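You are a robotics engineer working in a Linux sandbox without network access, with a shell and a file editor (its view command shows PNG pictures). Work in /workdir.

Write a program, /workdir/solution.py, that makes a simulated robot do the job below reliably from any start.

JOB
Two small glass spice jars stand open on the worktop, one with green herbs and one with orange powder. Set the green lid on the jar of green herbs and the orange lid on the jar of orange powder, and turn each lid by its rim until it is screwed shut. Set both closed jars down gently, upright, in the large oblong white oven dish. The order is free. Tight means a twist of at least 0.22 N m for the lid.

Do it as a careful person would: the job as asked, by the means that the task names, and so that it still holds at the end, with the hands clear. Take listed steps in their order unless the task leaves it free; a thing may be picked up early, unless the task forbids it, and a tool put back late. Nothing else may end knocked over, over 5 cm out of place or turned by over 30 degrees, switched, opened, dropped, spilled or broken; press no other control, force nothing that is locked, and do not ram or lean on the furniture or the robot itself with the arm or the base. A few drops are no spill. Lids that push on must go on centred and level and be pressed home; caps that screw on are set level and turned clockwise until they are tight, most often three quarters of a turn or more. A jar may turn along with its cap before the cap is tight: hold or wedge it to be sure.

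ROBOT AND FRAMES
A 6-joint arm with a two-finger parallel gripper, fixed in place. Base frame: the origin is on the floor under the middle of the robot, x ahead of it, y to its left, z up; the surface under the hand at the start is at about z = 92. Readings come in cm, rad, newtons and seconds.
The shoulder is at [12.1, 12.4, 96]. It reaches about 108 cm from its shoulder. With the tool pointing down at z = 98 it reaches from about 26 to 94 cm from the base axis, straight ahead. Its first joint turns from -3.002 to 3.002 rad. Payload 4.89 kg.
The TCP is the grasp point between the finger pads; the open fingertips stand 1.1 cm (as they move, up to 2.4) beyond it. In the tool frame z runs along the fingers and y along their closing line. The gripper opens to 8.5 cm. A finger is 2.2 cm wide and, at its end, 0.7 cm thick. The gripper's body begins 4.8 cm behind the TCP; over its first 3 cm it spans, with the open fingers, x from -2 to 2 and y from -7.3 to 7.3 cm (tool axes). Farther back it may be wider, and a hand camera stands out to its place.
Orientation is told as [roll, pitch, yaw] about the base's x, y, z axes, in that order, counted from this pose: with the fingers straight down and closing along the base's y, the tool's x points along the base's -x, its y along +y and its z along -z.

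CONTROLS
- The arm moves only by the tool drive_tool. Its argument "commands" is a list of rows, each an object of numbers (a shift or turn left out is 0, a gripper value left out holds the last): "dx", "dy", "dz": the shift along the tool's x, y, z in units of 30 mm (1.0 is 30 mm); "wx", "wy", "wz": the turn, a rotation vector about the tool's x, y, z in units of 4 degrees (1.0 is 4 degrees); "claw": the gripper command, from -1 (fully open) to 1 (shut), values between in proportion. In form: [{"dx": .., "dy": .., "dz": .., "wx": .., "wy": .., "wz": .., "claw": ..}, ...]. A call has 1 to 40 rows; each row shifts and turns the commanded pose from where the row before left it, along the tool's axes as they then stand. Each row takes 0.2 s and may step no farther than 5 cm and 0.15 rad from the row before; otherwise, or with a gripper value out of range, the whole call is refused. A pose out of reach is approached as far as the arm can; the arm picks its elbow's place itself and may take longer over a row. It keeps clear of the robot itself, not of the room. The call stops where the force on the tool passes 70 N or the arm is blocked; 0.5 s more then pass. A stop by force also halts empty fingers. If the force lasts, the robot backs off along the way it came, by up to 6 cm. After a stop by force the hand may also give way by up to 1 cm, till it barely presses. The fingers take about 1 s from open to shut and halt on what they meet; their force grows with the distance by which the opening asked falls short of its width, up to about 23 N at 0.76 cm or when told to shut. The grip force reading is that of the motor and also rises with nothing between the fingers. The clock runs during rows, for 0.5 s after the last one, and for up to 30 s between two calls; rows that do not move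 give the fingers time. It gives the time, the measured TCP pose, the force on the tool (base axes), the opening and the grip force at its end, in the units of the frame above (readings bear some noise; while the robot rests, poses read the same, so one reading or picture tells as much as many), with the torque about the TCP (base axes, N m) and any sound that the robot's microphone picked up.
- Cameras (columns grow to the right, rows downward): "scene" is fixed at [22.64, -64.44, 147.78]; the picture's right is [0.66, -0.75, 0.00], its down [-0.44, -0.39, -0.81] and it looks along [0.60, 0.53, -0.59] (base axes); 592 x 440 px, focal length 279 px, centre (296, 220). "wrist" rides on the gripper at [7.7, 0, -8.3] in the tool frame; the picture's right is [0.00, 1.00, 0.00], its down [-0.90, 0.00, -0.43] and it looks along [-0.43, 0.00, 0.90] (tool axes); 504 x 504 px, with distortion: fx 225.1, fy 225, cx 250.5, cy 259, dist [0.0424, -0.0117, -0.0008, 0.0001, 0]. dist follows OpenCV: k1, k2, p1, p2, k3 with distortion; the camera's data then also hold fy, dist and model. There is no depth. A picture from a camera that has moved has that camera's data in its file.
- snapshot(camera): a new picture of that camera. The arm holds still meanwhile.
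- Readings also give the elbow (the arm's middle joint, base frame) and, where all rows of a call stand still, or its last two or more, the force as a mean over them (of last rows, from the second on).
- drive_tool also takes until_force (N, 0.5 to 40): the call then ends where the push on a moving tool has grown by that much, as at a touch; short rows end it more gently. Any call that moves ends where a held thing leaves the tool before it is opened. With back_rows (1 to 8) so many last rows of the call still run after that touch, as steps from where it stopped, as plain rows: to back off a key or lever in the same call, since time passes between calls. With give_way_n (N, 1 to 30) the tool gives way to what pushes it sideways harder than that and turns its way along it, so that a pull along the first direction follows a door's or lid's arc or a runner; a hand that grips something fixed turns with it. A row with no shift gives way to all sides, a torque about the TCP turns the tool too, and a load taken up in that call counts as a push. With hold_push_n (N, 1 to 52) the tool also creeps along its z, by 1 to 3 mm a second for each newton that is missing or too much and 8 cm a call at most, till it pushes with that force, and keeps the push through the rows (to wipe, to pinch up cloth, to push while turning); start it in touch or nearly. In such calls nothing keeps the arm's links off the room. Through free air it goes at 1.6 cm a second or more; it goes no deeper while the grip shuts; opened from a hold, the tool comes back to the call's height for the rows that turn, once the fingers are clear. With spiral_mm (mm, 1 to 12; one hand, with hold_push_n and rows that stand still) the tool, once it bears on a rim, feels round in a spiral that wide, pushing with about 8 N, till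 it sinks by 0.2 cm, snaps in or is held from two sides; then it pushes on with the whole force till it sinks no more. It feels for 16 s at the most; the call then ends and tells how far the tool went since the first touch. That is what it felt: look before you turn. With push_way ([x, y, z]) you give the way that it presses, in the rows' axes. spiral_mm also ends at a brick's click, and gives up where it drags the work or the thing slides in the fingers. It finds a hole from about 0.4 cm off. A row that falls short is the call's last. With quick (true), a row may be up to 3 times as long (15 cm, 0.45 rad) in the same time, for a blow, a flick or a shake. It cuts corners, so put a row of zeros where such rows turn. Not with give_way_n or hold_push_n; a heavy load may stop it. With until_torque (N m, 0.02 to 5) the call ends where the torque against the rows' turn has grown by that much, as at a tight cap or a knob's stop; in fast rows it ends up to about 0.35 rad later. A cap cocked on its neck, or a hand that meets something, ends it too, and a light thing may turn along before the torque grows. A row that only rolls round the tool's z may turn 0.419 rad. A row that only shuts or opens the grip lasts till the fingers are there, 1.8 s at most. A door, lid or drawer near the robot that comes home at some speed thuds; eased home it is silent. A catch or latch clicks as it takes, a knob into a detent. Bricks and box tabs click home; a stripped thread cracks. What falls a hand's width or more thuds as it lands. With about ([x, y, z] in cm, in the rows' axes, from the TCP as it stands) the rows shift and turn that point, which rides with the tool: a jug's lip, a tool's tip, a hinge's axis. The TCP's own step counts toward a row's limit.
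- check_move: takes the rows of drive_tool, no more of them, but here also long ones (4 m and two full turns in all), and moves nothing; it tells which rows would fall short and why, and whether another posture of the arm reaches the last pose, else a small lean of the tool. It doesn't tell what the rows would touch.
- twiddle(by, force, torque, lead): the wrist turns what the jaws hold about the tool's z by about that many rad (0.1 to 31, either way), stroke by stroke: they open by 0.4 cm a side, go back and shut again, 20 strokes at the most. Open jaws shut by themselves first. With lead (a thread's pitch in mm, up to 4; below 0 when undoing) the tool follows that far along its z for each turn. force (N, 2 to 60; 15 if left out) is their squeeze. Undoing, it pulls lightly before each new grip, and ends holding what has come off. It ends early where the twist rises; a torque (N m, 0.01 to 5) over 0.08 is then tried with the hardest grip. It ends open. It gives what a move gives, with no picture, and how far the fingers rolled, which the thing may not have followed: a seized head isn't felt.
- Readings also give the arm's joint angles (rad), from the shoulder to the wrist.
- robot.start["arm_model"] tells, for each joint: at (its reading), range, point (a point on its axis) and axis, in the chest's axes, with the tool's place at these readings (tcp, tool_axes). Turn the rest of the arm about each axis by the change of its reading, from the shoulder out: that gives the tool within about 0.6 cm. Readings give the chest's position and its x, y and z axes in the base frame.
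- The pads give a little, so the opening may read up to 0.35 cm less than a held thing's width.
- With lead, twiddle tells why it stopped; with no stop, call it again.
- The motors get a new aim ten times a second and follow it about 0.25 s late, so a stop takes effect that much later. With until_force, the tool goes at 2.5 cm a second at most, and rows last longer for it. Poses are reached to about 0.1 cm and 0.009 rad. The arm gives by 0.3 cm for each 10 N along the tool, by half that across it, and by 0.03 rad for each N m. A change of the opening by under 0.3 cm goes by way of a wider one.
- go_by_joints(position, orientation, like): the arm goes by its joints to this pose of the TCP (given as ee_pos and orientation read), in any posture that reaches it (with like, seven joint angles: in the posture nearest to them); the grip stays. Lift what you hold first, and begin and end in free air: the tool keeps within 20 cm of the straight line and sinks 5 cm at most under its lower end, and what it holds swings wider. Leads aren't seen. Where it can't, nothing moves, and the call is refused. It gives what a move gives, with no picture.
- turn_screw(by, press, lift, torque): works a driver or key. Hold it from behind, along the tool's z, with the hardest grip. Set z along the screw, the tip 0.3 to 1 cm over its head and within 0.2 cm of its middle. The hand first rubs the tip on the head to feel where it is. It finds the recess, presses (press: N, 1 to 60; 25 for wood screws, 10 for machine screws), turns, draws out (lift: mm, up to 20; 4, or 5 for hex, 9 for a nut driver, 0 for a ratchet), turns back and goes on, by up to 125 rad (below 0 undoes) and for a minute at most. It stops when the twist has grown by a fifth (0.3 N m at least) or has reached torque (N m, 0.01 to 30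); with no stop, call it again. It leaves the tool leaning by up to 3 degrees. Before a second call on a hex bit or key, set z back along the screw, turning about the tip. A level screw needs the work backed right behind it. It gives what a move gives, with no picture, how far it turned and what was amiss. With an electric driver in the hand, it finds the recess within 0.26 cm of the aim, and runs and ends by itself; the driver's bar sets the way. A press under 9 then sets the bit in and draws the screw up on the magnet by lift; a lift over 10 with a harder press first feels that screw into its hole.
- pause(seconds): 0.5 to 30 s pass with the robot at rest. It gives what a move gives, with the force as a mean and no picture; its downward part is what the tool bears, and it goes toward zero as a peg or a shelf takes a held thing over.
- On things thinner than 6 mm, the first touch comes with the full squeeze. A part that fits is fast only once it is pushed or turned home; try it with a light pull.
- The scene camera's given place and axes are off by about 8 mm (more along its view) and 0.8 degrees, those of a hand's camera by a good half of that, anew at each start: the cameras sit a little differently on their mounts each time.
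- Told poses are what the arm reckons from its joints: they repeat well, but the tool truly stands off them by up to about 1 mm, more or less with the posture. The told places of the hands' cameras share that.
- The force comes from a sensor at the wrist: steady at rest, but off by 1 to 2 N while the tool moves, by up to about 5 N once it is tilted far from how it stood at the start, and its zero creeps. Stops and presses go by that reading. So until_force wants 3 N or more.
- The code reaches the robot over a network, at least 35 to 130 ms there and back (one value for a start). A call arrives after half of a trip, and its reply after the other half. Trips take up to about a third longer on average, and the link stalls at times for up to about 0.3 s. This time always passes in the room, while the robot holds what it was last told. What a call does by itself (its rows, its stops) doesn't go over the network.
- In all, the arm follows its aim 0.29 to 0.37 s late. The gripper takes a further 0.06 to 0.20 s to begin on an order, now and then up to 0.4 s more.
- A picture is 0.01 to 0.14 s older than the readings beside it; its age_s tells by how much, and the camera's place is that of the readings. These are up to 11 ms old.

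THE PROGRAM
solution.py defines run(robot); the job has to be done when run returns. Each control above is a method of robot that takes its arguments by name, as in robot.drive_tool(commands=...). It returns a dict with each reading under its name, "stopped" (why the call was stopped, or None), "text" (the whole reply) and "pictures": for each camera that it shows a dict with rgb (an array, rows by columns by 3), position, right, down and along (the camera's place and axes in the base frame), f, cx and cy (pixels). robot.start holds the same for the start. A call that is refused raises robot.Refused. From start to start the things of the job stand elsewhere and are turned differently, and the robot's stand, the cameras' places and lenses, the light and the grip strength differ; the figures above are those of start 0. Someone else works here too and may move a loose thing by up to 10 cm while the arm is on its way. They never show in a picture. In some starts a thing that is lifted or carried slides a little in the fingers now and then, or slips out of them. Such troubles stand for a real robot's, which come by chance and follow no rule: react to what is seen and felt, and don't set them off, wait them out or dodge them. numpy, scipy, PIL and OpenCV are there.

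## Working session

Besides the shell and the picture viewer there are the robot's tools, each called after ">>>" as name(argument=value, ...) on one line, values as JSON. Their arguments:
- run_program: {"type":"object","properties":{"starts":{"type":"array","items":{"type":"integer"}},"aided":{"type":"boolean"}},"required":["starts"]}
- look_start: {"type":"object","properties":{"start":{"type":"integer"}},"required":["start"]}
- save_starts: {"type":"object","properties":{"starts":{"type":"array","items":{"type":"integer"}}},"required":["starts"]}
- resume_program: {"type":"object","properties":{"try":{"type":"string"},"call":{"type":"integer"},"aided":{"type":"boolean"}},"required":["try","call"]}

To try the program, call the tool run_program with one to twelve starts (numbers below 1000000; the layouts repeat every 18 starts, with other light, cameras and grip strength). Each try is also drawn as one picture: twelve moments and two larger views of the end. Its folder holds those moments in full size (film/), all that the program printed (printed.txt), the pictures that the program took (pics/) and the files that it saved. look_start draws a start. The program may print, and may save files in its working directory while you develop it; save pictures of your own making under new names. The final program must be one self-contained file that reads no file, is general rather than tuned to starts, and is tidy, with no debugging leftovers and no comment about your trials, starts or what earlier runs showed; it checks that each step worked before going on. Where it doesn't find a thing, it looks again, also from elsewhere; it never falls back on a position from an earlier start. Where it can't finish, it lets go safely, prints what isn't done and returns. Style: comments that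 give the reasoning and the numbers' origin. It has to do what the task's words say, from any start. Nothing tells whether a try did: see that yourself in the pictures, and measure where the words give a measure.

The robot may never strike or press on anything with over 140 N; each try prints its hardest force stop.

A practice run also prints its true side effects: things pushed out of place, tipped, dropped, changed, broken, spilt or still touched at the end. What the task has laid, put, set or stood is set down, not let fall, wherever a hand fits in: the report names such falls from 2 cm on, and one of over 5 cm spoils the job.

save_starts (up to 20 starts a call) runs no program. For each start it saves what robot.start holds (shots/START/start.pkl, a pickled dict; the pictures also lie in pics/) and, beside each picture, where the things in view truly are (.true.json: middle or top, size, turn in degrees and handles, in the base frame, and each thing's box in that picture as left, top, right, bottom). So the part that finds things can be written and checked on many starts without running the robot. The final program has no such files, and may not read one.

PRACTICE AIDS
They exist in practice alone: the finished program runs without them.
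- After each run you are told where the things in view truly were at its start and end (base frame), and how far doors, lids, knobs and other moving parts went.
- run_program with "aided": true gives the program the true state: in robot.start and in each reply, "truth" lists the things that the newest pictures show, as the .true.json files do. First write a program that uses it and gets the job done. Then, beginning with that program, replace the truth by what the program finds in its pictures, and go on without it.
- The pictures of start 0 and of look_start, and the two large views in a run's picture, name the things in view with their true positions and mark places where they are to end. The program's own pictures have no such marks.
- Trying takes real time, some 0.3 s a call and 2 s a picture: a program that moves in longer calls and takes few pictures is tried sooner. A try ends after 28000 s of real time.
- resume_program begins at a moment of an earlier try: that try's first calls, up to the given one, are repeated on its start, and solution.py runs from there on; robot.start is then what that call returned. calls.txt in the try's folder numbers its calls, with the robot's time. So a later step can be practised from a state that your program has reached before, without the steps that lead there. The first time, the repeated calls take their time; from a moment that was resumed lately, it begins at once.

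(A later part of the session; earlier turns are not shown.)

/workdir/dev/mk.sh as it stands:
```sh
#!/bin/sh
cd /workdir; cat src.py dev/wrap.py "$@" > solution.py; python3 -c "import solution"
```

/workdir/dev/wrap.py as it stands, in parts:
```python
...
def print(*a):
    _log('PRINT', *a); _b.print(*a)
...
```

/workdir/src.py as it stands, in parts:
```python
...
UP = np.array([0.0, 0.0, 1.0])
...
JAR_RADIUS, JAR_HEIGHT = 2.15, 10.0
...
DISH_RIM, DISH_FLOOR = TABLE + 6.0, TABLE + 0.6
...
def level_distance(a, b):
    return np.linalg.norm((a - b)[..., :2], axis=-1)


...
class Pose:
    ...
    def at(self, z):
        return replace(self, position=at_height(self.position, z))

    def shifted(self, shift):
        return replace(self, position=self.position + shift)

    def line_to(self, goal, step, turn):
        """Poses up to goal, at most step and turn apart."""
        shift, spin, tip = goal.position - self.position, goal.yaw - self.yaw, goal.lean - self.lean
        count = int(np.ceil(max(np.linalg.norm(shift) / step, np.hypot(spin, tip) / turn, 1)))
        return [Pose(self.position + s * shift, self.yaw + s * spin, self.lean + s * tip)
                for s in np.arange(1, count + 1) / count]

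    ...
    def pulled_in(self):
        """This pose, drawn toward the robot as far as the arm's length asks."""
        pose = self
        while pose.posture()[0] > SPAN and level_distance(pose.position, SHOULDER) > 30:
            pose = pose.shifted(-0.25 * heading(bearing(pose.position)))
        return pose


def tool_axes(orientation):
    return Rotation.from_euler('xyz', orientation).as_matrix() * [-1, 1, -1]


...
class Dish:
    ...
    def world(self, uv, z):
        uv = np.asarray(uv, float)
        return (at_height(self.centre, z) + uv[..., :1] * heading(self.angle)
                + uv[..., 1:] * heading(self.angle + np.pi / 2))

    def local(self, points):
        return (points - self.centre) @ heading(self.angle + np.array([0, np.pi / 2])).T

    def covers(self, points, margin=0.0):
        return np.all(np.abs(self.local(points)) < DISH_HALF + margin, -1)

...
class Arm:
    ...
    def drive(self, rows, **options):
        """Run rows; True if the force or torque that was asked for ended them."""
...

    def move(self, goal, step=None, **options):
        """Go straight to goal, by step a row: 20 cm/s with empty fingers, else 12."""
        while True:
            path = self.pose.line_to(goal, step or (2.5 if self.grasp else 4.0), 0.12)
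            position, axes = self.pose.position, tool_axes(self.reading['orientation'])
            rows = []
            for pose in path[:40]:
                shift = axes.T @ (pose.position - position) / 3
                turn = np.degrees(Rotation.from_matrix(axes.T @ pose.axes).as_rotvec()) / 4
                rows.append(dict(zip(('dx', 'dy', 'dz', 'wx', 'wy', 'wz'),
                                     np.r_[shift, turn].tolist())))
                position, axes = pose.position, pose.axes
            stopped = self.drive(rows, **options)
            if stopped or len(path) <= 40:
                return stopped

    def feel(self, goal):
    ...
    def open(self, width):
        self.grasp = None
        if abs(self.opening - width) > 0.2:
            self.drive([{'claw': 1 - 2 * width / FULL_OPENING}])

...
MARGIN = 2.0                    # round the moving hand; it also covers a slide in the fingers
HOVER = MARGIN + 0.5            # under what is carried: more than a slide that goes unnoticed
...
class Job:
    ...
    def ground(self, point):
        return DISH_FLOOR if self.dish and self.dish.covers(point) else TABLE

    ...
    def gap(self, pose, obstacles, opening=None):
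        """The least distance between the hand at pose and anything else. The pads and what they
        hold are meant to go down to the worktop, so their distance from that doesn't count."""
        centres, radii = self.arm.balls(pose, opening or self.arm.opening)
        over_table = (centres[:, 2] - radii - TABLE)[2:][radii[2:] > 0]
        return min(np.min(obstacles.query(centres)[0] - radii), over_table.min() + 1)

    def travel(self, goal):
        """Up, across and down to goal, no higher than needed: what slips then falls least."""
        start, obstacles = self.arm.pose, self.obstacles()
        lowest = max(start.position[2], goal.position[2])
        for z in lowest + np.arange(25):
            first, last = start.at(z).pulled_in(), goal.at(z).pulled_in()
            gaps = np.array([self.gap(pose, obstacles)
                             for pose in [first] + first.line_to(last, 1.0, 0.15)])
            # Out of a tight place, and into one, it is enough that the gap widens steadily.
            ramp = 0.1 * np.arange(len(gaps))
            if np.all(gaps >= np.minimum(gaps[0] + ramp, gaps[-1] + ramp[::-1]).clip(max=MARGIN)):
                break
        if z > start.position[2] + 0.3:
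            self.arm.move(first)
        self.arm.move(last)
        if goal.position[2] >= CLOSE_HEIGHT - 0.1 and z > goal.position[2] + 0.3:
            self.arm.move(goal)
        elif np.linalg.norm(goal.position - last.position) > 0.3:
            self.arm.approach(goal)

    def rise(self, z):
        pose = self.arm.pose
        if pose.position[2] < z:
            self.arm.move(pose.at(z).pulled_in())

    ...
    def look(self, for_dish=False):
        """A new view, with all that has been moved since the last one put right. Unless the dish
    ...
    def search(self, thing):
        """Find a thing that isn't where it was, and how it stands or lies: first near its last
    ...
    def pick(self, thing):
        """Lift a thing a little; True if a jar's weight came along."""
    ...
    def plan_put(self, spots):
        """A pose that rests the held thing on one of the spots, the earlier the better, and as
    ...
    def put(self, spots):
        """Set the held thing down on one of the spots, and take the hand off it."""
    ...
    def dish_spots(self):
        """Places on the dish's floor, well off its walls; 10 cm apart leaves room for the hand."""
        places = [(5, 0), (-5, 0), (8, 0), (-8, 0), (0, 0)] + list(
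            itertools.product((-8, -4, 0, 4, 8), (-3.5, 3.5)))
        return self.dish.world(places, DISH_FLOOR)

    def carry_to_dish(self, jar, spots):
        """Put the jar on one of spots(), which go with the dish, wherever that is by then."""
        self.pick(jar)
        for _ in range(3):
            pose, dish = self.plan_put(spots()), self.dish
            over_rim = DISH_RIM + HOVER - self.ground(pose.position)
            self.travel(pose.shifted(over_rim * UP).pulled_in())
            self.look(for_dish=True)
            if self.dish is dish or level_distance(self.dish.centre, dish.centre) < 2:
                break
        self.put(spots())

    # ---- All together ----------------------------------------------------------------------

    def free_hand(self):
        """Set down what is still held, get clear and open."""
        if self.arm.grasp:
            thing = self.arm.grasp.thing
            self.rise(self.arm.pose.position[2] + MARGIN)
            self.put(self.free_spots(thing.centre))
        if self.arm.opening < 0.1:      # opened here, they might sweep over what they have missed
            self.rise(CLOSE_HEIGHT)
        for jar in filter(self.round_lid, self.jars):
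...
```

View /tmp/m108.png

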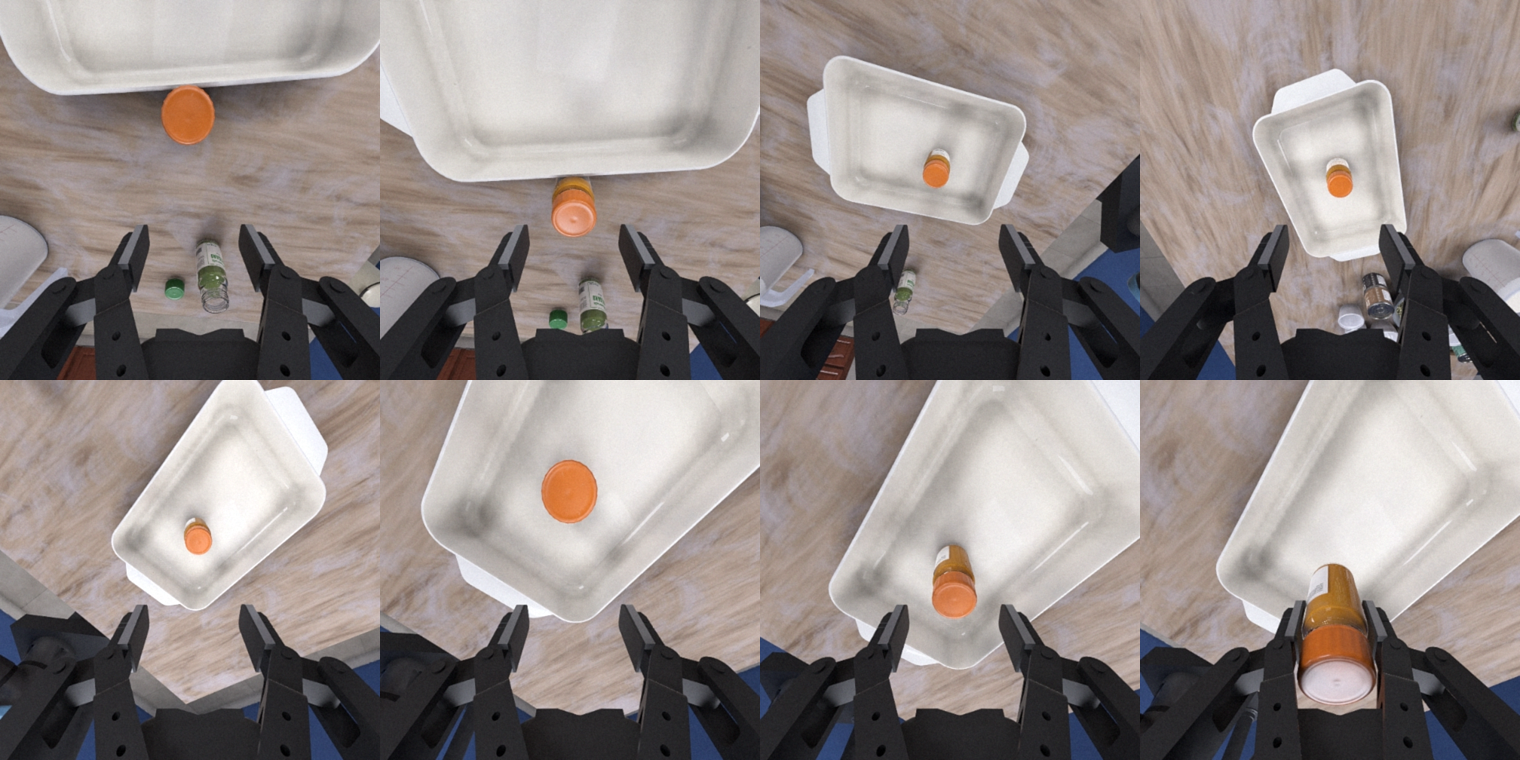

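```bash
cd /workdir && for f in $(grep -l -E "PRINT.*(slipped out|has slid)" runs/0[4-6]*/log.txt); do echo "== $f"; grep -B4 -E "PRINT.*(slipped out|has slid)" $f | cut -c1-210 | sed 's/ o [-0-9. ]* F/ F/; s/ M [-0-9. ]* op/ op/; s/^ *//' ; done | cut -c1-170 | head -150; cat dev/slides.py
```

```text
== runs/048_start40/log.txt
#100 4 t 315.7 56.88 -3.12 101.12 F 0.4 -0.3 -1.0 op 4.14 33.0 j6 -2.606  s 56.8 -3.1 99.0 176.0 0 l 56.8 -3.1 103.5 -137.0 0
= weigh  -> 1.07
< pick 1.58
#101 3 t 317.1 56.86 -3.12 108.02 F 0.2 -0.3 -0.5 op 0.67 1.1 j6 -2.606  s 56.7 -2.8 97.1 175.0 2 l 56.7 -2.6 101.5 -137.0 2
PRINT   early the jar of orange powder slipped out of the fingers
== runs/049_start40/log.txt
#12 1 t 158.5 68.68 -5.6 101.7 F 0.5 0.4 -0.2 op 5.11 0.1 j6 -1.009  s 68.7 -5.6 97.0 69.0 0 l 68.7 -5.6 101.5 117.0 0
#13 1 t 159.9 68.69 -5.61 101.75 F 0.7 -0.4 1.7 op 3.89 32.1 j6 -1.007  s 68.7 -5.6 97.0 69.0 0 l 68.7 -5.6 101.5 117.0 0
INJECT 2.6
#14 1 t 160.8 68.59 -5.56 101.76 F 0.7 0.1 2.7 op 3.89 32.5 j6 -0.998  s 68.6 -5.5 97.0 69.0 0 l 68.6 -5.5 101.5 117.0 0
PRINT   setback the jar of orange powder has slid in the fingers
--
#54 1 t 219.1 67.02 -5.18 101.32 F 0.2 -0.5 4.5 op 4.14 31.3 j6 -1.002  s 67.1 -5.1 97.0 66.0 0 l 67.1 -5.1 101.5 113.0 0
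INJECT 2.0
#55 1 t 220.8 66.97 -5.17 101.64 F 1.0 -0.6 3.1 op 3.96 30.4 j6 -0.998  s 67.0 -5.1 97.0 64.0 0 l 67.0 -5.1 101.5 111.0 0
#56 2 t 221.9 66.99 -5.16 101.65 F -2.1 -1.1 13.7 op 3.92 30.9 j6 -1.002  s 67.0 -5.1 97.0 64.0 0 l 67.0 -5.1 101.5 111.0 0
PRINT   setback the jar of orange powder has slid in the fingers
--
#113 1 t 305.6 75.01 -17.84 101.55 F 0.6 -0.5 0.7 op 5.11 0.1 j6 -1.204  s 75.1 -17.8 97.0 -138.0 0
#114 1 t 306.9 75.06 -17.84 101.68 F 1.1 -1.3 2.6 op 3.92 33.1 j6 -1.203  s 75.1 -17.8 97.0 -138.0 0
INJECT 2.7
#115 1 t 307.8 74.98 -17.83 101.72 F 2.3 -1.0 5.6 op 3.92 32.9 j6 -1.203  s 75.0 -17.8 97.0 -138.0 1
PRINT   setback the jar of green herbs has slid in the fingers
== runs/050_start47/log.txt
= weigh  -> 1.01
< pick 1.30
= plan_put a15 -> P([ 62.15 -45.17  99.83] y-2.06 l0.00)
#140 5 t 423.4 84.28 -19.06 111.71 F 0.1 0.0 -0.2 op 0.0 34.7 j6 1.405 STOP5: held thing left
PRINT Trying again: the jar of green herbs slipped out of the fingers.
== runs/051_start54/log.txt
#399 4 t 633.2 71.47 -33.11 99.13 F -0.2 0.2 0.7 op 6.66 0.0 j6 -1.6  s 71.6 -33.2 97.0 -152.0 0 l 71.6 -33.2 101.5 73.0 0
= weigh  -> -0.80
#400 1 t 635.5 71.48 -33.11 99.14 F 0.1 0.4 0.7 op 4.28 19.8 j6 -1.6  s 71.5 -33.1 97.0 -151.0 0 l 71.5 -33.1 101.5 73.0 0
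#401 3 t 637.6 71.51 -33.11 101.77 F -0.2 -0.2 2.5 op 3.84 19.7 j6 -1.599  s 71.6 -33.0 97.0 -145.0 0 l 71.6 -33.0 101.5 79.0 0
PRINT Trying again: the jar of orange powder has slid in the fingers.
--
> put a16
= plan_put a16 -> P([ 71.98 -24.02 103.14] y0.86 l0.00)
#403 1 t 640.0 71.52 -33.12 105.69 F -0.7 0.5 -0.4 op 3.2 0.8 j6 -1.597  s 71.4 -32.9 97.1 -139.0 1 l 71.4 -32.9 101.5 85.0 1
#404 4 t 641.1 71.53 -31.96 105.61 F -1.0 0.5 0.7 op 0.0 15.6 j6 -1.58 STOP3: held thing left s 71.5 -32.9 97.0 -139.0 0 l 71.5 -32.9 101.5 85.0 0
PRINT Trying again: the jar of orange powder slipped out of the fingers.
== runs/051_start56/log.txt
#157 4 t 281.3 84.67 -17.52 99.13 F -0.5 -0.3 -0.3 op 6.67 0.0 j6 -0.4  s 84.7 -17.6 97.0 -153.0 0 l 84.7 -17.6 101.5 -115.0 0
= weigh  -> 0.21
#158 1 t 283.4 84.67 -17.53 99.14 F -0.8 -0.1 -0.1 op 4.28 31.4 j6 -0.4  s 84.7 -17.5 97.0 -153.0 0 l 84.7 -17.5 101.5 -115.0 0
#159 3 t 285.3 84.61 -17.61 101.76 F 0.0 0.0 1.9 op 3.88 31.7 j6 -0.401  s 84.7 -17.6 97.0 -159.0 0 l 84.7 -17.6 101.5 -120.0 0
PRINT Trying again: the jar of green herbs has slid in the fingers.
--
= weigh  -> 1.70
< pick 1.62
= plan_put a15 -> P([ 51.67 -40.37  99.67] y-0.74 l0.00)
#179 3 t 317.9 75.03 -18.07 107.54 F -0.8 -0.2 -0.2 op 0.0 25.6 j6 -0.4 STOP3: held thing left s 75.4 -18.3 97.0 -167.0 0 l 75.4 -18.3 101.5 -128.0 0
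PRINT Trying again: the jar of green herbs slipped out of the fingers.
== runs/051_start57/log.txt
#263 3 t 457.0 52.56 -38.29 101.69 F -0.3 0.0 -1.5 op 4.29 26.6 j6 -2.402  s 52.6 -38.5 99.5 116.0 1 l 52.5 -38.5 104.0 -24.0 1
#264 2 t 458.1 52.59 -38.34 101.15 F -0.1 3.0 0.0 op 4.29 26.9 j6 -2.4  s 52.6 -38.5 99.0 116.0 0 l 52.6 -38.5 103.5 -24.0 0
#265 4 t 459.7 52.59 -38.34 101.15 F 0.0 3.2 0.0 op 4.29 26.9 j6 -2.4  s 52.6 -38.5 99.0 116.0 0 l 52.6 -38.5 103.5 -24.0 0
= weigh  -> -0.08
PRINT Trying again: the jar of green herbs has slid in the fingers.
--
#281 4 t 489.1 53.96 -29.95 99.13 F 0.0 -0.3 0.1 op 6.73 0.1 j6 -2.201  s 54.0 -30.0 97.0 112.0 0 l 54.0 -30.0 101.5 -29.0 0
= weigh  -> -0.35
#282 1 t 491.3 53.97 -29.95 99.13 F -0.1 -0.3 0.8 op 4.29 26.3 j6 -2.201  s 54.0 -30.0 97.0 112.0 0 l 54.0 -30.0 101.5 -29.0 0
#283 3 t 493.3 53.9 -29.98 101.74 F -0.8 -0.2 0.7 op 3.83 27.3 j6 -2.208  s 53.9 -30.0 97.0 113.0 0 l 53.9 -30.1 101.5 -27.0 0
PRINT Trying again: the jar of green herbs has slid in the fingers.
== runs/056_start54/log.txt
#155 4 t 765.3 71.45 -32.57 99.07 F -0.8 0.6 0.7 op 6.73 0.0 j6 -1.604  s 71.7 -32.5 97.0 133.0 0 l 71.7 -32.5 101.5 -5.0 0
= weigh  -> -0.56
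#156 1 t 767.5 71.45 -32.58 99.04 F -0.7 0.6 0.4 op 4.22 19.3 j6 -1.604  s 71.5 -32.4 97.0 132.0 0 l 71.5 -32.4 101.5 -5.0 0
#157 3 t 769.6 71.5 -32.53 101.75 F -1.0 0.4 -0.4 op 3.88 19.2 j6 -1.602  s 71.5 -32.3 97.0 130.0 1 l 71.6 -32.4 101.5 -8.0 1
PRINT the jar of orange powder has slid in the fingers
== runs/057_start54/log.txt
#127 4 t 221.4 74.99 -2.23 99.05 F 0.1 0.5 0.3 op 6.73 0.0 j6 -0.799  s 75.1 -2.4 97.0 176.0 0 l 75.1 -2.4 101.5 -65.0 0
= weigh  -> -0.04
#128 1 t 223.7 75.01 -2.24 99.08 F 0.1 0.4 0.1 op 4.25 19.8 j6 -0.798  s 75.0 -2.2 97.0 176.0 0 l 75.0 -2.2 101.5 -65.0 0
#129 3 t 225.8 74.95 -2.3 101.67 F 0.0 0.3 -1.0 op 3.84 19.4 j6 -0.801  s 75.1 -2.2 97.0 171.0 0 l 75.1 -2.2 101.5 -70.0 0
PRINT Trying again: the jar of orange powder has slid in the fingers.
--
= weigh  -> -0.27
#606 1 t 1073.7 69.63 -35.01 99.13 F -0.8 0.0 -0.1 op 4.25 19.3 j6 1.398  s 69.6 -35.0 97.0 -50.0 0 l 69.6 -35.0 101.5 101.0 0
#607 3 t 1075.0 69.62 -35.01 101.74 F -0.8 -0.1 -0.7 op 4.25 0.5 j6 1.398  s 69.4 -35.0 97.0 -43.0 0 l 69.4 -35.0 101.5 107.0 0
#608 3 t 1076.4 69.56 -34.96 101.71 F -2.3 0.7 12.2 op 3.84 19.6 j6 1.398  s 69.5 -35.0 97.0 -43.0 0 l 69.5 -35.0 101.5 107.0 0
PRINT Trying again: the jar of green herbs has slid in the fingers.
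== runs/057_start66/log.txt
#418 2 t 680.1 75.28 -43.04 101.24 F 3.0 1.1 -0.3 op 4.24 29.7 j6 -1.004  s 75.3 -43.0 99.2 -174.0 1 l 75.2 -43.0 103.6 -63.0 1
#419 4 t 681.7 75.28 -43.05 101.23 F 3.2 0.6 -0.6 op 4.24 29.2 j6 -1.004  s 75.3 -43.0 99.1 -174.0 1 l 75.2 -43.0 103.6 -63.0 1
= weigh 4 -> 0.13
= bears_jar -0.01 True -> False
PRINT Trying again: the jar of green herbs has slid in the fingers.
== runs/062_start57/log.txt
#62 4 t 517.0 77.22 -17.1 95.05 F -0.2 1.8 -1.0 op 6.77 0.0 j6 -0.792  s 75.3 -17.9 94.2 123.0 90 l 79.3 -15.3 94.2 -57.0 90
= weigh  -> 0.83
#63 1 t 519.1 77.24 -17.06 95.13 F -0.7 1.7 1.6 op 4.29 26.2 j6 -0.791  s 75.5 -18.5 94.1 128.0 90 l 79.2 -15.6 94.1 -52.0 90
#64 3 t 521.1 77.3 -17.03 97.92 F 0.6 1.0 6.4 op 3.0 27.1 j6 -0.796  s 75.6 -18.5 94.1 129.0 90 l 79.2 -15.4 94.1 -49.0 90
PRINT Trying again: the jar of green herbs has slid in the fingers.
STATE 64
#65 1 t 522.3 77.18 -17.09 99.43 F -0.4 1.9 -1.4 op 0.0 21.8 j6 -0.794 STOP1: held thing left s 75.1 -18.0 94.2 131.0 90 l 78.7 -14.9 94.2 -49.0 90
PRINT Trying again: the jar of green herbs slipped out of the fingers.
== runs/064_start54/log.txt
= bears_jar -0.45 True -> True
< pick True
= plan_put [[ 72.22 -31.3   92.  ],[ 70.55 -30.2   92.  ],[ 73.89 -32.39  92.  ]] -> P([ 72.21 -31.3   99.1 ] y0.78 l0.00)
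#177 3 t 300.6 75.31 -2.42 107.63 F -0.2 0.5 0.3 op 0.0 15.1 j6 -0.796 STOP3: held thing left s 75.6 -2.6 97.0 -134.0 0 l 75.6 -2.6 101.5 -9.0 0
PRINT Trying again: the jar of orange powder slipped out of the fingers.
== runs/064_start57/log.txt
= bears_jar -0.18 True -> True
< pick True
= plan_put a15 -> P([ 47.14 -51.54  99.73] y1.50 l0.00)
#222 3 t 350.1 52.81 -38.75 107.66 F -0.7 0.4 0.0 op 0.0 21.4 j6 -2.398 STOP3: held thing left
PRINT Trying again: the jar of orange powder slipped out of the fingers.
--
> put a16
= plan_put a16 -> P([ 48.64 -30.78  98.73] y-0.88 l0.79)
#250 2 t 397.2 47.23 -31.4 101.32 F -0.5 -0.4 -0.2 op 4.29 0.0 j6 -0.129  s 46.5 -31.3 95.2 58.0 77
#251 14 t 398.4 47.38 -31.43 101.15 F -0.2 -0.2 1.5 op 0.0 21.2 j6 -0.12 STOP4: held thing left s 46.1 -31.2 94.2 48.0 90
PRINT Trying again: the jar of orange powder slipped out of the fingers.
== runs/064_start72/log.txt
#522 2 t 857.3 71.89 -34.29 101.2 F 1.9 2.2 0.3 op 4.28 26.8 j6 -1.607  s 71.8 -34.3 99.2 -7.0 2 l 71.7 -34.5 103.6 116.0 2
#523 4 t 858.9 71.89 -34.29 101.19 F 2.2 2.1 0.3 op 4.28 27.0 j6 -1.607  s 71.8 -34.3 99.2 -7.0 2 l 71.7 -34.5 103.6 116.0 2
= weigh 4 -> -0.65
= bears_jar -0.41 True -> False
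PRINT Trying again: the jar of green herbs has slid in the fingers.
== runs/064_start73/log.txt
> put a16
= plan_put a16 -> P([ 74.84 -18.2   98.91] y-2.24 l0.26)
#173 1 t 286.9 88.15 -22.95 101.35 F -1.0 0.1 -0.8 op 4.2 39.0 j6 1.73  s 88.3 -22.8 99.4 125.0 0
#174 6 t 289.0 74.83 -18.2 101.67 F 0.9 -1.1 3.6 op 3.84 39.8 j6 1.71  s 75.5 -17.7 97.1 120.0 5
PRINT Trying again: the jar of green herbs has slid in the fingers.
== runs/065_start70/log.txt
= weigh  -> -0.66
#104 1 t 170.7 75.17 -17.35 99.13 F 0.2 0.1 0.6 op 4.16 32.6 j6 1.393  s 75.2 -17.4 97.0 -1.0 0 l 75.2 -17.4 101.5 91.0 0
#105 3 t 172.0 75.08 -17.34 101.69 F -0.6 0.5 0.4 op 4.2 0.1 j6 1.4  s 75.1 -17.3 97.8 0.0 2 l 75.2 -17.4 102.3 93.0 2
#106 2 t 173.2 75.08 -17.4 101.76 F -1.0 -0.1 11.8 op 3.8 33.0 j6 1.396  s 75.3 -16.6 97.2 1.0 8 l 75.5 -15.9 101.6 95.0 8
PRINT Trying again: the jar of orange powder has slid in the fingers.
--
= bears_jar -0.80 True -> True
< pick True
= plan_put a15 -> P([ 57.06 -42.43  99.72] y-1.90 l0.00)
#286 3 t 454.7 74.96 -18.31 107.6 F -0.1 0.2 0.1 op 0.0 20.6 j6 1.391 STOP3: held thing left s 75.2 -18.5 97.0 -124.0 0 l 75.2 -18.5 101.5 113.0 0
PRINT Trying again: the jar of green herbs slipped out of the fingers.
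== runs/065_start78/log.txt
< pick False
> seat <jar of orange powder [80.5  -6.78 97.  ] ax[0. 0. 1.]>
> find <jar of orange powder [80.5  -6.78 97.  ] ax[0. 0. 1.]> 2.33
#43 5 t 72.6 72.23 9.98 107.11 F 0.0 0.5 -0.2 op 2.68 0.9 j6 2.396  heard: thud
PRINT Trying again: the orange lid has slid in the fingers.
STATE 43
#44 1 t 73.6 72.21 10.01 107.47 F -0.7 -0.5 0.2 op 0.0 22.2 j6 2.396 STOP1: held thing left
PRINT Trying again: the orange lid slipped out of the fingers.
import re, glob, sys
pat = re.compile(r'#(\d+) (\d+) (.*?)t ([\d.]+) (\S+) (\S+) (\S+) o (\S+) (\S+) (\S+) F (\S+) (\S+) (\S+) M \S+ \S+ \S+ op (\S+) (\S+) j6 \S+(.*)')
for f in sorted(glob.glob('runs/*/log.txt')):
    if f[5:8] < sys.argv[1]: continue
    prev = None; n = 0
    for l in open(f):
        m = pat.search(l)
        if not m: continue
        z, lean, op, g = float(m[7]), float(m[9]), float(m[14]), float(m[15])
        if 'hold' in m[3] or g < 10 or abs(lean) > 0.1: prev = None; continue
        th = {k: (float(c), float(t)) for k, c, t in re.findall(r' ([sl]) \S+ \S+ (\S+) \S+ (\d+)', m[16])}
        key = 'l' if 3.7 < op < 3.97 and prev is None else 's' if prev is None else prev[0]
        if key in th:
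            d = z - th[key][0]
            if prev and prev[1] is not None and abs(d - prev[1]) > 0.25: print(f[5:-8], '#' + m[1], key, f'slide {d - prev[1]:.2f} z {prev[2]}->{z} op {op} G {g} Fz {m[13]} tilt {th[key][1]}', m[3])
            prev = (key, d, z)
        elif prev and op < 2: print(f[5:-8], '#' + m[1], key, f'OUT z {prev[2]}->{z} rows {m[2]}'); prev = None
```

```bash
cd /workdir && sh dev/mk.sh && echo built
```

```text
built
```

>>> run_program(starts=[108], aided=true)

```text
start 108: the program ran to its end; ended at 976 s after 581 calls; force stops 0; side effects: none; picture: runs/067_start108/film.png
truly, at the start (base frame, cm): spice jar middle [81.4, -14.1, 97.0], turned -74.0 degrees; spice jar middle [75.0, -2.4, 97.0], turned -159.0 degrees; oven dish middle [64.3, -43.6, 95.0], turned 147.0 degrees
truly, at the end (base frame, cm): spice jar middle [67.2, -47.3, 97.6], turned -42.0 degrees; spice jar middle [58.7, -42.3, 97.6], turned -14.0 degrees; oven dish middle [63.0, -44.7, 95.0], turned 148.0 degrees; lid middle [67.2, -47.3, 102.1], turned -22.0 degrees; lid middle [58.7, -42.3, 102.1], turned 109.0 degrees; sweet pepper tuna can lid middle [92.4, -60.7, 100.2], turned -51.0 degrees; ring-pull sweet pepper tuna can middle [92.4, -60.7, 98.4], turned -51.0 degrees; ring-pull hot pepper tuna can middle [92.4, -60.7, 94.1], turned -47.0 degrees
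truly, parts that move: sweet pepper tuna can ring pull turns from 0 (shut) to 95 (open) degrees: -0 at the start, -0 to -0 on the way, -0 at the end
[o 257 True G21]
[o 258 True G21]
Trying again: the jar of orange powder slipped out of the fingers.
[g 259 False G20]
[g 260 True G20]
Trying again: the jar of green herbs has slid in the fingers.
The jar of orange powder is done.
The jar of green herbs is done.
```

```bash
cd /workdir && grep -B14 -A60 -E "PRINT.*(slipped out)" runs/067_start108/log.txt | cut -c1-230 | sed 's/ o [-0-9. ]* F/ F/; s/ M [-0-9. ]* op/ op/; s/^ *//' | cut -c1-170 | grep -v -E "^= (weigh|fit_lid|pinpoint)|rim \[" | head -70
```

```text
#239 1 t 398.6 72.06 -33.44 101.63 F 0.2 2.7 -2.2 op 4.19 20.6 j6 -1.599  s 72.0 -33.5 99.5 -24.0 1 l 71.9 -33.6 104.0 99.0 1
#240 2 t 399.7 72.12 -33.45 101.12 F 0.1 0.7 -1.5 op 4.19 19.8 j6 -1.597  s 72.1 -33.5 99.0 -24.0 1 l 72.0 -33.6 103.5 99.0 1
#241 4 t 401.3 72.12 -33.45 101.14 F 0.2 0.8 -1.6 op 4.19 20.7 j6 -1.597  s 72.1 -33.5 99.0 -24.0 1 l 72.0 -33.6 103.5 99.0 1
#242 1 t 402.2 72.13 -33.46 101.66 F 0.1 0.9 -2.0 op 4.19 20.3 j6 -1.606  s 72.1 -33.5 99.6 -23.0 1 l 72.0 -33.6 104.0 100.0 1
#243 2 t 403.3 72.15 -33.45 101.09 F 0.5 1.0 -1.0 op 4.19 20.3 j6 -1.597  s 72.1 -33.5 99.0 -24.0 1 l 72.0 -33.6 103.5 99.0 1
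#244 4 t 404.8 72.15 -33.45 101.11 F 0.7 0.9 -1.3 op 4.19 20.5 j6 -1.597  s 72.1 -33.5 99.0 -24.0 1 l 72.0 -33.6 103.5 99.0 1
#245 1 t 405.7 72.05 -33.37 101.69 F 0.4 0.5 -1.9 op 4.19 20.6 j6 -1.606  s 72.0 -33.5 99.6 -23.0 1 l 71.9 -33.6 104.1 100.0 1
#246 2 t 406.8 72.1 -33.43 101.1 F 1.2 1.0 -1.5 op 4.19 20.8 j6 -1.599  s 72.0 -33.5 99.0 -24.0 1 l 72.0 -33.6 103.5 99.0 1
#247 4 t 408.3 72.1 -33.42 101.12 F 0.5 0.4 -1.7 op 4.19 20.6 j6 -1.597  s 72.0 -33.5 99.0 -24.0 1 l 72.0 -33.6 103.5 99.0 1
= bears_jar 0.19 True -> True
< pick True
= plan_put a15 -> P([ 59.54 -41.74  99.68] y0.94 l0.00)
#248 3 t 410.6 72.08 -33.44 107.59 F 0.3 0.8 -0.8 op 0.0 16.6 j6 -1.597 STOP3: held thing left s 70.6 -32.3 97.0 -22.0 0 l 70.6 -32.3 101.5 101.0 0
PRINT Trying again: the jar of orange powder slipped out of the fingers.
STATE 248
#249 1 t 412.5 72.08 -33.44 107.59 F 0.1 0.9 -0.8 op 6.67 0.0 j6 -1.597  s 70.6 -32.3 97.0 -22.0 0 l 70.6 -32.3 101.5 101.0 0
> take_stock <jar of orange powder [ 72.06 -33.46 105.71] ax[0. 0. 1.]>
> search <jar of orange powder [ 72.06 -33.46 105.71] ax[0. 0. 1.]>
#250 3 t 413.9 72.09 -33.42 118.01 F 0.2 0.7 -1.1 op 6.67 0.0 j6 -1.597  s 70.6 -32.3 97.0 -22.0 0 l 70.6 -32.3 101.5 101.0 0
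#251 5 t 415.6 72.09 -33.43 117.98 F 0.2 1.3 -1.1 op 6.67 0.1 j6 -2.1  s 70.6 -32.3 97.0 -22.0 0 l 70.6 -32.3 101.5 101.0 0
#252 snap 21
#253 18 t 420.0 72.1 -33.46 117.99 F 0.8 0.2 -0.2 op 6.67 0.0 j6 -0.003  s 70.6 -32.3 97.0 -22.0 0 l 70.6 -32.3 101.5 101.0 0
#254 snap 22
#255 18 t 424.4 72.08 -33.5 118.02 F 0.6 1.2 -0.1 op 6.67 0.0 j6 2.101  s 70.6 -32.3 97.0 -22.0 0 l 70.6 -32.3 101.5 101.0 0
#256 snap 23
> locate [V21,V22,V23] <jar of orange powder [ 72.06 -33.46 105.71] ax[0. 0. 1.]>
< locate True
> set_upright <jar of orange powder [ 70.62 -32.13  97.2 ] ax[0. 0. 1.]>
> carry_to_dish <jar of orange powder [ 70.62 -32.13  97.2 ] ax[0. 0. 1.]> <bound method Job.dish_spots of <<run_path>.Job object at 0x7fb4b8c61400>>
> pick <jar of orange powder [ 70.62 -32.13  97.2 ] ax[0. 0. 1.]>
= plan_grasp <jar of orange powder [ 70.62 -32.13  97.2 ] ax[0. 0. 1.]> -> P([ 70.62 -32.13  99.1 ] y-2.25 l0.00)
> find <jar of orange powder [ 70.62 -32.13  97.2 ] ax[0. 0. 1.]> -2.25
#257 5 t 426.5 65.95 -38.79 118.01 F 0.5 0.6 -0.8 op 6.67 0.0 j6 1.48 
#258 3 t 427.8 65.95 -38.69 107.25 F 1.1 1.0 0.4 op 6.67 0.0 j6 1.484 
#259 snap 24
#260 3 t 429.2 65.92 -38.62 117.96 F 0.2 0.4 -0.7 op 6.67 0.1 j6 1.485 
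#261 6 t 431.1 63.68 -44.52 117.92 F 0.4 1.0 0.0 op 6.67 0.0 j6 2.096 
#262 snap 25
#263 18 t 435.6 63.67 -44.55 117.99 F 0.6 0.5 -0.6 op 6.67 0.0 j6 -0.002 
#264 snap 26
#265 18 t 440.0 63.7 -44.54 117.98 F 0.0 0.8 -0.1 op 6.67 0.0 j6 -2.103 
#266 snap 27
= find_dish [V25,V26,V27] -> Dish([ 63.97 -43.87] 147.2)
#267 30 t 447.2 65.97 -38.68 117.98 F 0.6 0.2 -0.5 op 6.67 0.2 j6 1.489 
#268 3 t 448.6 66.02 -38.68 107.23 F 1.0 0.6 0.8 op 6.67 0.0 j6 1.487 
= plan_grasp <jar of orange powder [ 70.62 -32.15  97.2 ] ax[0. 0. 1.]> -> P([ 70.62 -32.15  99.1 ] y-2.05 l0.00)
#269 2 t 449.8 70.58 -32.11 107.21 F -0.2 0.8 -0.9 op 6.67 0.1 j6 1.393  s 70.6 -32.3 97.0 -22.0 0 l 70.6 -32.3 101.5 101.0 0
#270 3 until_f=6.00 t 451.1 70.58 -32.21 105.85 F 0.2 0.8 0.0 op 6.67 0.0 j6 1.401  s 70.6 -32.3 97.0 -22.0 0 l 70.6 -32.3 101.5 101.0 0
#271 snap 28
#272 14 until_f=6.00 t 454.8 70.6 -32.19 99.15 F 0.8 0.0 0.0 op 6.67 0.0 j6 1.393  s 70.6 -32.3 97.0 -22.0 0 l 70.6 -32.3 101.5 101.0 0
#273 1 t 455.7 70.6 -32.2 99.65 F 0.4 0.8 -0.3 op 6.67 0.0 j6 1.403  s 70.6 -32.3 97.0 -22.0 0 l 70.6 -32.3 101.5 101.0 0
#274 2 t 456.8 70.59 -32.06 99.16 F 0.2 0.7 0.4 op 6.67 0.0 j6 1.401  s 70.6 -32.3 97.0 -22.0 0 l 70.6 -32.3 101.5 101.0 0
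#275 4 t 458.3 70.59 -32.06 99.17 F 0.7 0.7 0.5 op 6.67 0.1 j6 1.401  s 70.6 -32.3 97.0 -22.0 0 l 70.6 -32.3 101.5 101.0 0
#276 1 t 459.2 70.6 -32.19 99.68 F 0.4 0.4 0.0 op 6.67 0.0 j6 1.393  s 70.6 -32.3 97.0 -22.0 0 l 70.6 -32.3 101.5 101.0 0
#277 2 t 460.3 70.7 -32.16 99.06 F 0.1 1.0 0.4 op 6.67 0.1 j6 1.393  s 70.6 -32.3 97.0 -22.0 0 l 70.6 -32.3 101.5 101.0 0
#278 4 t 461.8 70.7 -32.17 99.06 F -0.1 1.2 -0.1 op 6.67 0.1 j6 1.393  s 70.6 -32.3 97.0 -22.0 0 l 70.6 -32.3 101.5 101.0 0
#279 1 t 462.7 70.56 -32.12 99.72 F 0.2 0.4 -0.5 op 6.67 0.1 j6 1.403  s 70.6 -32.3 97.0 -22.0 0 l 70.6 -32.3 101.5 101.0 0
#280 3 t 464.0 70.66 -32.17 99.11 F 0.0 0.5 0.2 op 6.67 0.0 j6 1.401  s 70.6 -32.3 97.0 -22.0 0 l 70.6 -32.3 101.5 101.0 0
#281 4 t 465.5 70.66 -32.18 99.12 F -0.1 0.6 -0.1 op 6.67 0.1 j6 1.401  s 70.6 -32.3 97.0 -22.0 0 l 70.6 -32.3 101.5 101.0 0
#282 1 t 467.6 70.66 -32.18 99.13 F -0.1 0.3 0.2 op 4.28 20.4 j6 1.401  s 70.6 -32.3 97.0 -22.0 0 l 70.6 -32.3 101.5 101.0 0
```

```bash
cd /workdir && cat > solution.py <<'E'
def run(robot):
    s = robot.start
    print({k: s[k] for k in ('time', 'ee_pos', 'opening', 'finger_force', 'stopped')})
    print(s['text'][:600])
E
```

```text
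(no output)
```

>>> resume_program(try="066_start108", call=260, aided=true)

```text
start 108: the program ran to its end; ended at 446 s after 0 calls; force stops 0; side effects: spice jar was dropped, not set down; spice jar was let fall 6 cm into its place; picture: runs/068_start108/film.png
truly, at the start (base frame, cm): spice jar middle [81.4, -14.1, 97.0], turned -74.0 degrees; spice jar middle [75.0, -2.4, 97.0], turned -159.0 degrees; oven dish middle [64.3, -43.6, 95.0], turned 147.0 degrees
truly, at the end (base frame, cm): spice jar middle [81.4, -14.1, 97.0], turned -74.0 degrees; spice jar middle [62.0, -41.8, 97.7], turned -120.0 degrees; oven dish middle [63.7, -44.1, 95.0], turned 147.0 degrees; lid middle [62.2, -41.5, 102.2], turned 2.0 degrees; sweet pepper tuna can lid middle [92.4, -60.7, 100.2], turned -51.0 degrees; ring-pull sweet pepper tuna can middle [92.4, -60.7, 98.4], turned -51.0 degrees; ring-pull hot pepper tuna can middle [92.4, -60.7, 94.1], turned -47.0 degrees
{'time': 445.9, 'ee_pos': [59.69, -41.47, 107.59], 'opening': 0.0, 'finger_force': 16.8, 'stopped': 'stopped in row 6: the held thing left the tool; the commanded pose is now the measured one'}
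time: 445.9
ee_pos: [59.69, -41.47, 107.59]
orientation: [-0.005, -0.002, 0.948]
ft_force: [0.1, 0.4, 0.1]
moment: [-0.05, 0.01, 0.02]
opening: 0.0
finger_force: 16.8
joint angles: [-0.857, 0.419, 0.0, 1.229, 1.653, 1.567, -1.805]
elbow: [17.91, -12.61, 134.8]
joints allow a turn about the tool's z of: [4.712, -1.222]
chest position: [-0.01, 0.0, 96.0]
chest axes: [[1.0, 0.0, 0.0], [0.0, 1.0, 0.0], [0.0, 0.0, 1.0]]
stopped in row 6: the held thing left the tool; the commanded pose is now the measured one
```

```bash
cd /workdir && cp src.py solution.py && grep -n -A12 "< pick True" runs/067_start108/log.txt | grep -E "snap|rim|plan_put" | cut -c1-150 | head -20; ls runs/067_start108 | grep snap | wc -l
python3 - <<'E'
import re,glob
# how often the dish was searched for with a jar in hand
tot=n=0
for f in sorted(glob.glob('runs/06[0-7]*/log.txt')):
    held=False
    for l in open(f):
        m=re.search(r' op (\S+) (\S+)',l)
        if m: held=float(m[2])>10 and float(m[1])>3
        if '> carry_to_dish' in l: tot+=1
        if 'find_dish' in l and held: n+=1; print(f,l.strip()[:90])
print(tot,n)
E
```

```text
171-   = plan_put [[ 72.41 -31.31  92.  ],[ 70.74 -30.2   92.  ],[ 74.08 -32.41  92.  ]] -> P([ 73.68 -30.47  99.16] y0.58 l0.00)
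174-   #125 snap 16
178-     rim [ 0.99 25.  ]
180-    = plan_put [[ 72.41 -31.31  92.  ],[ 74.08 -32.41  92.  ],[ 70.74 -30.2   92.  ]] -> P([ 73.68 -30.47  99.16] y0.58 l0.00)
337-  = plan_put a15 -> P([ 59.54 -41.74  99.68] y0.94 l0.00)
346-   #252 snap 21
347-     rim [ 0.31 57.  ]
406-  = plan_put a15 -> P([ 59.76 -41.17  99.73] y-2.05 l0.00)
409-  #288 snap 29
413-    rim [ 0.96 47.09]
415-   = plan_put a15 -> P([ 59.76 -41.17  99.73] y-2.05 l0.00)
591-   = plan_put [[ 71.89 -31.55  92.  ],[ 70.21 -30.47  92.  ],[ 73.58 -32.64  92.  ]] -> P([ 71.87 -31.57  99.15] y0.77 l0.00)
594-   #418 snap 35
598-     rim [ 0.98 25.  ]
600-    = plan_put [[ 71.89 -31.55  92.  ],[ 73.58 -32.64  92.  ],[ 70.21 -30.47  92.  ]] -> P([ 71.87 -31.57  99.15] y0.77 l0.00)
804-  = plan_put a15 -> P([ 67.42 -47.28  99.75] y-3.03 l0.00)
807-  #566 snap 47
811-    rim [ 0.88 53.66]
813-   = plan_put a15 -> P([ 67.42 -47.28  99.75] y-3.03 l0.00)
50Traceback (most recent call last):
  File "<stdin>", line 8, in <module>
ValueError: could not convert string to float: 'G'
```

```bash
cd /workdir && python3 - <<'E'
s=open('src.py').read()
def rep(a,b):
    global s
    assert s.count(a)==1,a
    s=s.replace(a,b)
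rep('''    def move(self, goal, step=None, **options):
        """Go straight to goal, by step a row: 20 cm/s with empty fingers, else 12."""
        while True:
            path = self.pose.line_to(goal, step or (2.5 if self.grasp else 4.0), 0.12)
            position, axes = self.pose.position, tool_axes(self.reading['orientation'])
            rows = []
            for pose in path[:40]:
''','''    def move(self, goal, step=None, via=(), **options):
        """Go to goal in straight lines, by step a row: 20 cm/s with empty fingers, else 12."""
        path = [self.pose]
        for corner in (*via, goal):
            path += path[-1].line_to(corner, step or (2.5 if self.grasp else 4.0), 0.12)
        for first in range(1, len(path), 40):
            position, axes = self.pose.position, tool_axes(self.reading['orientation'])
            rows = []
            for pose in path[first:first + 40]:
''')
rep('''            stopped = self.drive(rows, **options)
            if stopped or len(path) <= 40:
                return stopped
''','''            if self.drive(rows, **options):
                return True
        return False
''')
rep('''            self.arm.move(first)
        self.arm.move(last)
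''','''            self.arm.move(first)
        if self.arm.grasp and self.dish.covers(goal.position) and z > goal.position[2] + 0.3:
            # A fall into the dish from the height of its rim is deep, so the hand sinks as soon
            # as there is room and goes the rest of the way low.
            way_back = goal.line_to(first.at(goal.position[2]), 0.5, 0.1)
            roomy = list(itertools.takewhile(lambda p: self.gap(p, obstacles) >= MARGIN, way_back))
            if roomy:
                self.arm.move(goal, via=[roomy[-1].at(z).pulled_in(), roomy[-1]])
                return
        self.arm.move(last)
''')
rep('''        """Places on the dish's floor, well off its walls; 10 cm apart leaves room for the hand."""
        places = [(5, 0), (-5, 0), (8, 0), (-8, 0), (0, 0)] + list(
            itertools.product((-8, -4, 0, 4, 8), (-3.5, 3.5)))
        return self.dish.world(places, DISH_FLOOR)

    def carry_to_dish(self, jar, spots):
        """Put the jar on one of spots(), which go with the dish, wherever that is by then."""
        self.pick(jar)
        for _ in range(3):
            pose, dish = self.plan_put(spots()), self.dish
            over_rim = DISH_RIM + HOVER - self.ground(pose.position)
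            self.travel(pose.shifted(over_rim * UP).pulled_in())
            self.look(for_dish=True)
            if self.dish is dish or level_distance(self.dish.centre, dish.centre) < 2:
                break
        self.put(spots())
''','''        """Places on the dish's floor, well off its walls; 10 cm apart leaves room for the hand.
        The end away from the other jar comes first, so that neither is lifted over the other."""
        places = np.array([(5, 0), (-5, 0), (8, 0), (-8, 0), (0, 0),
                           *itertools.product((-8, -4, 0, 4, 8), (-3.5, 3.5))])
        other = sum(self.dish.local(jar.centre)[0] for jar in self.jars if jar in self.loose)
        return self.dish.world(-places if other > 0 else places, DISH_FLOOR)

    def before_rim(self, goal):
        """The last free pose on the way to goal that has the held jar beside the dish, and high
        enough to pass the rim."""
        goal = goal.shifted((DISH_RIM + HOVER - self.ground(goal.position)) * UP)
        start, obstacles = self.arm.pose.at(goal.position[2]), self.obstacles()
        return next((pose for pose in start.line_to(goal, 1.0, 0.15)[::-1]
                     if not self.dish.covers(pose.position, JAR_RADIUS + 1)
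                     and self.gap(pose, obstacles) >= MARGIN / 2), start).pulled_in()

    def carry_to_dish(self, jar, spots):
        """Put the jar on one of spots(), which go with the dish, wherever that is by then."""
        self.pick(jar)
        for _ in range(0 if self.dish.covers(jar.centre) else 3):
            dish = self.dish
            self.travel(self.before_rim(self.plan_put(spots())))
            self.look(for_dish=True)
            if level_distance(self.dish.centre, dish.centre) < 2:
                break
        self.put(spots())
''')
open('src.py','w').write(s)
E
awk 'length>100' src.py; sh dev/mk.sh; cat dev/res.py; ls runs/067_start108/job_* runs/064_start7[0-5]/job_* | tr '\n' ' '
```

```text
"""python3 dev/res.py job_N.pkl 'code run with job before the loop' -> builds solution.py"""
import sys, base64, zlib, subprocess
blob = base64.b64encode(zlib.compress(open(sys.argv[1], 'rb').read())).decode()
code = sys.argv[2] if len(sys.argv) > 2 else 'pass'
open('dev/h_res.py', 'w').write(f'''
def _run(robot):
    import base64, zlib
    job = _restore(robot, _pk.loads(zlib.decompress(base64.b64decode("{blob}"))))
    job.survey = lambda: None
    O, G = job.jars
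    exec({code!r}, globals(), locals())
    try:
        job.do()
    except (Setback, Stuck) as trouble:
        print(f'Stopping: {{trouble}}.')
    job.retire()
    job.report()
''')
subprocess.run(['sh', 'dev/mk.sh', 'dev/h_res.py'] + sys.argv[3:])
runs/064_start70/job_120.pkl runs/064_start70/job_218.pkl runs/064_start70/job_22.pkl runs/064_start70/job_249.pkl runs/064_start70/job_258.pkl runs/064_start70/job_89.pkl runs/064_start71/job_181.pkl runs/064_start71/job_212.pkl runs/064_start71/job_22.pkl runs/064_start71/job_283.pkl runs/064_start71/job_367.pkl runs/064_start71/job_407.pkl runs/064_start71/job_416.pkl runs/064_start71/job_98.pkl runs/064_start72/job_134.pkl runs/064_start72/job_22.pkl runs/064_start72/job_235.pkl runs/064_start72/job_269.pkl runs/064_start72/job_383.pkl runs/064_start72/job_486.pkl runs/064_start72/job_523.pkl runs/064_start72/job_577.pkl runs/064_start72/job_586.pkl runs/064_start73/job_118.pkl runs/064_start73/job_150.pkl runs/064_start73/job_174.pkl runs/064_start73/job_22.pkl runs/064_start73/job_258.pkl runs/064_start73/job_289.pkl runs/064_start73/job_298.pkl runs/064_start74/job_21.pkl runs/064_start74/job_323.pkl runs/064_start74/job_431.pkl runs/064_start74/job_483.pkl runs/064_start74/job_603.pkl runs/064_start74/job_695.pkl runs/064_start74/job_729.pkl runs/064_start74/job_738.pkl runs/064_start75/job_155.pkl runs/064_start75/job_22.pkl runs/064_start75/job_268.pkl runs/064_start75/job_311.pkl runs/064_start75/job_412.pkl runs/064_start75/job_554.pkl runs/064_start75/job_585.pkl runs/064_start75/job_594.pkl runs/067_start108/job_210.pkl runs/067_start108/job_22.pkl runs/067_start108/job_248.pkl runs/067_start108/job_294.pkl runs/067_start108/job_390.pkl runs/067_start108/job_495.pkl runs/067_start108/job_518.pkl runs/067_start108/job_572.pkl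 runs/067_start108/job_581.pkl runs/067_start108/job_97.pkl 
```

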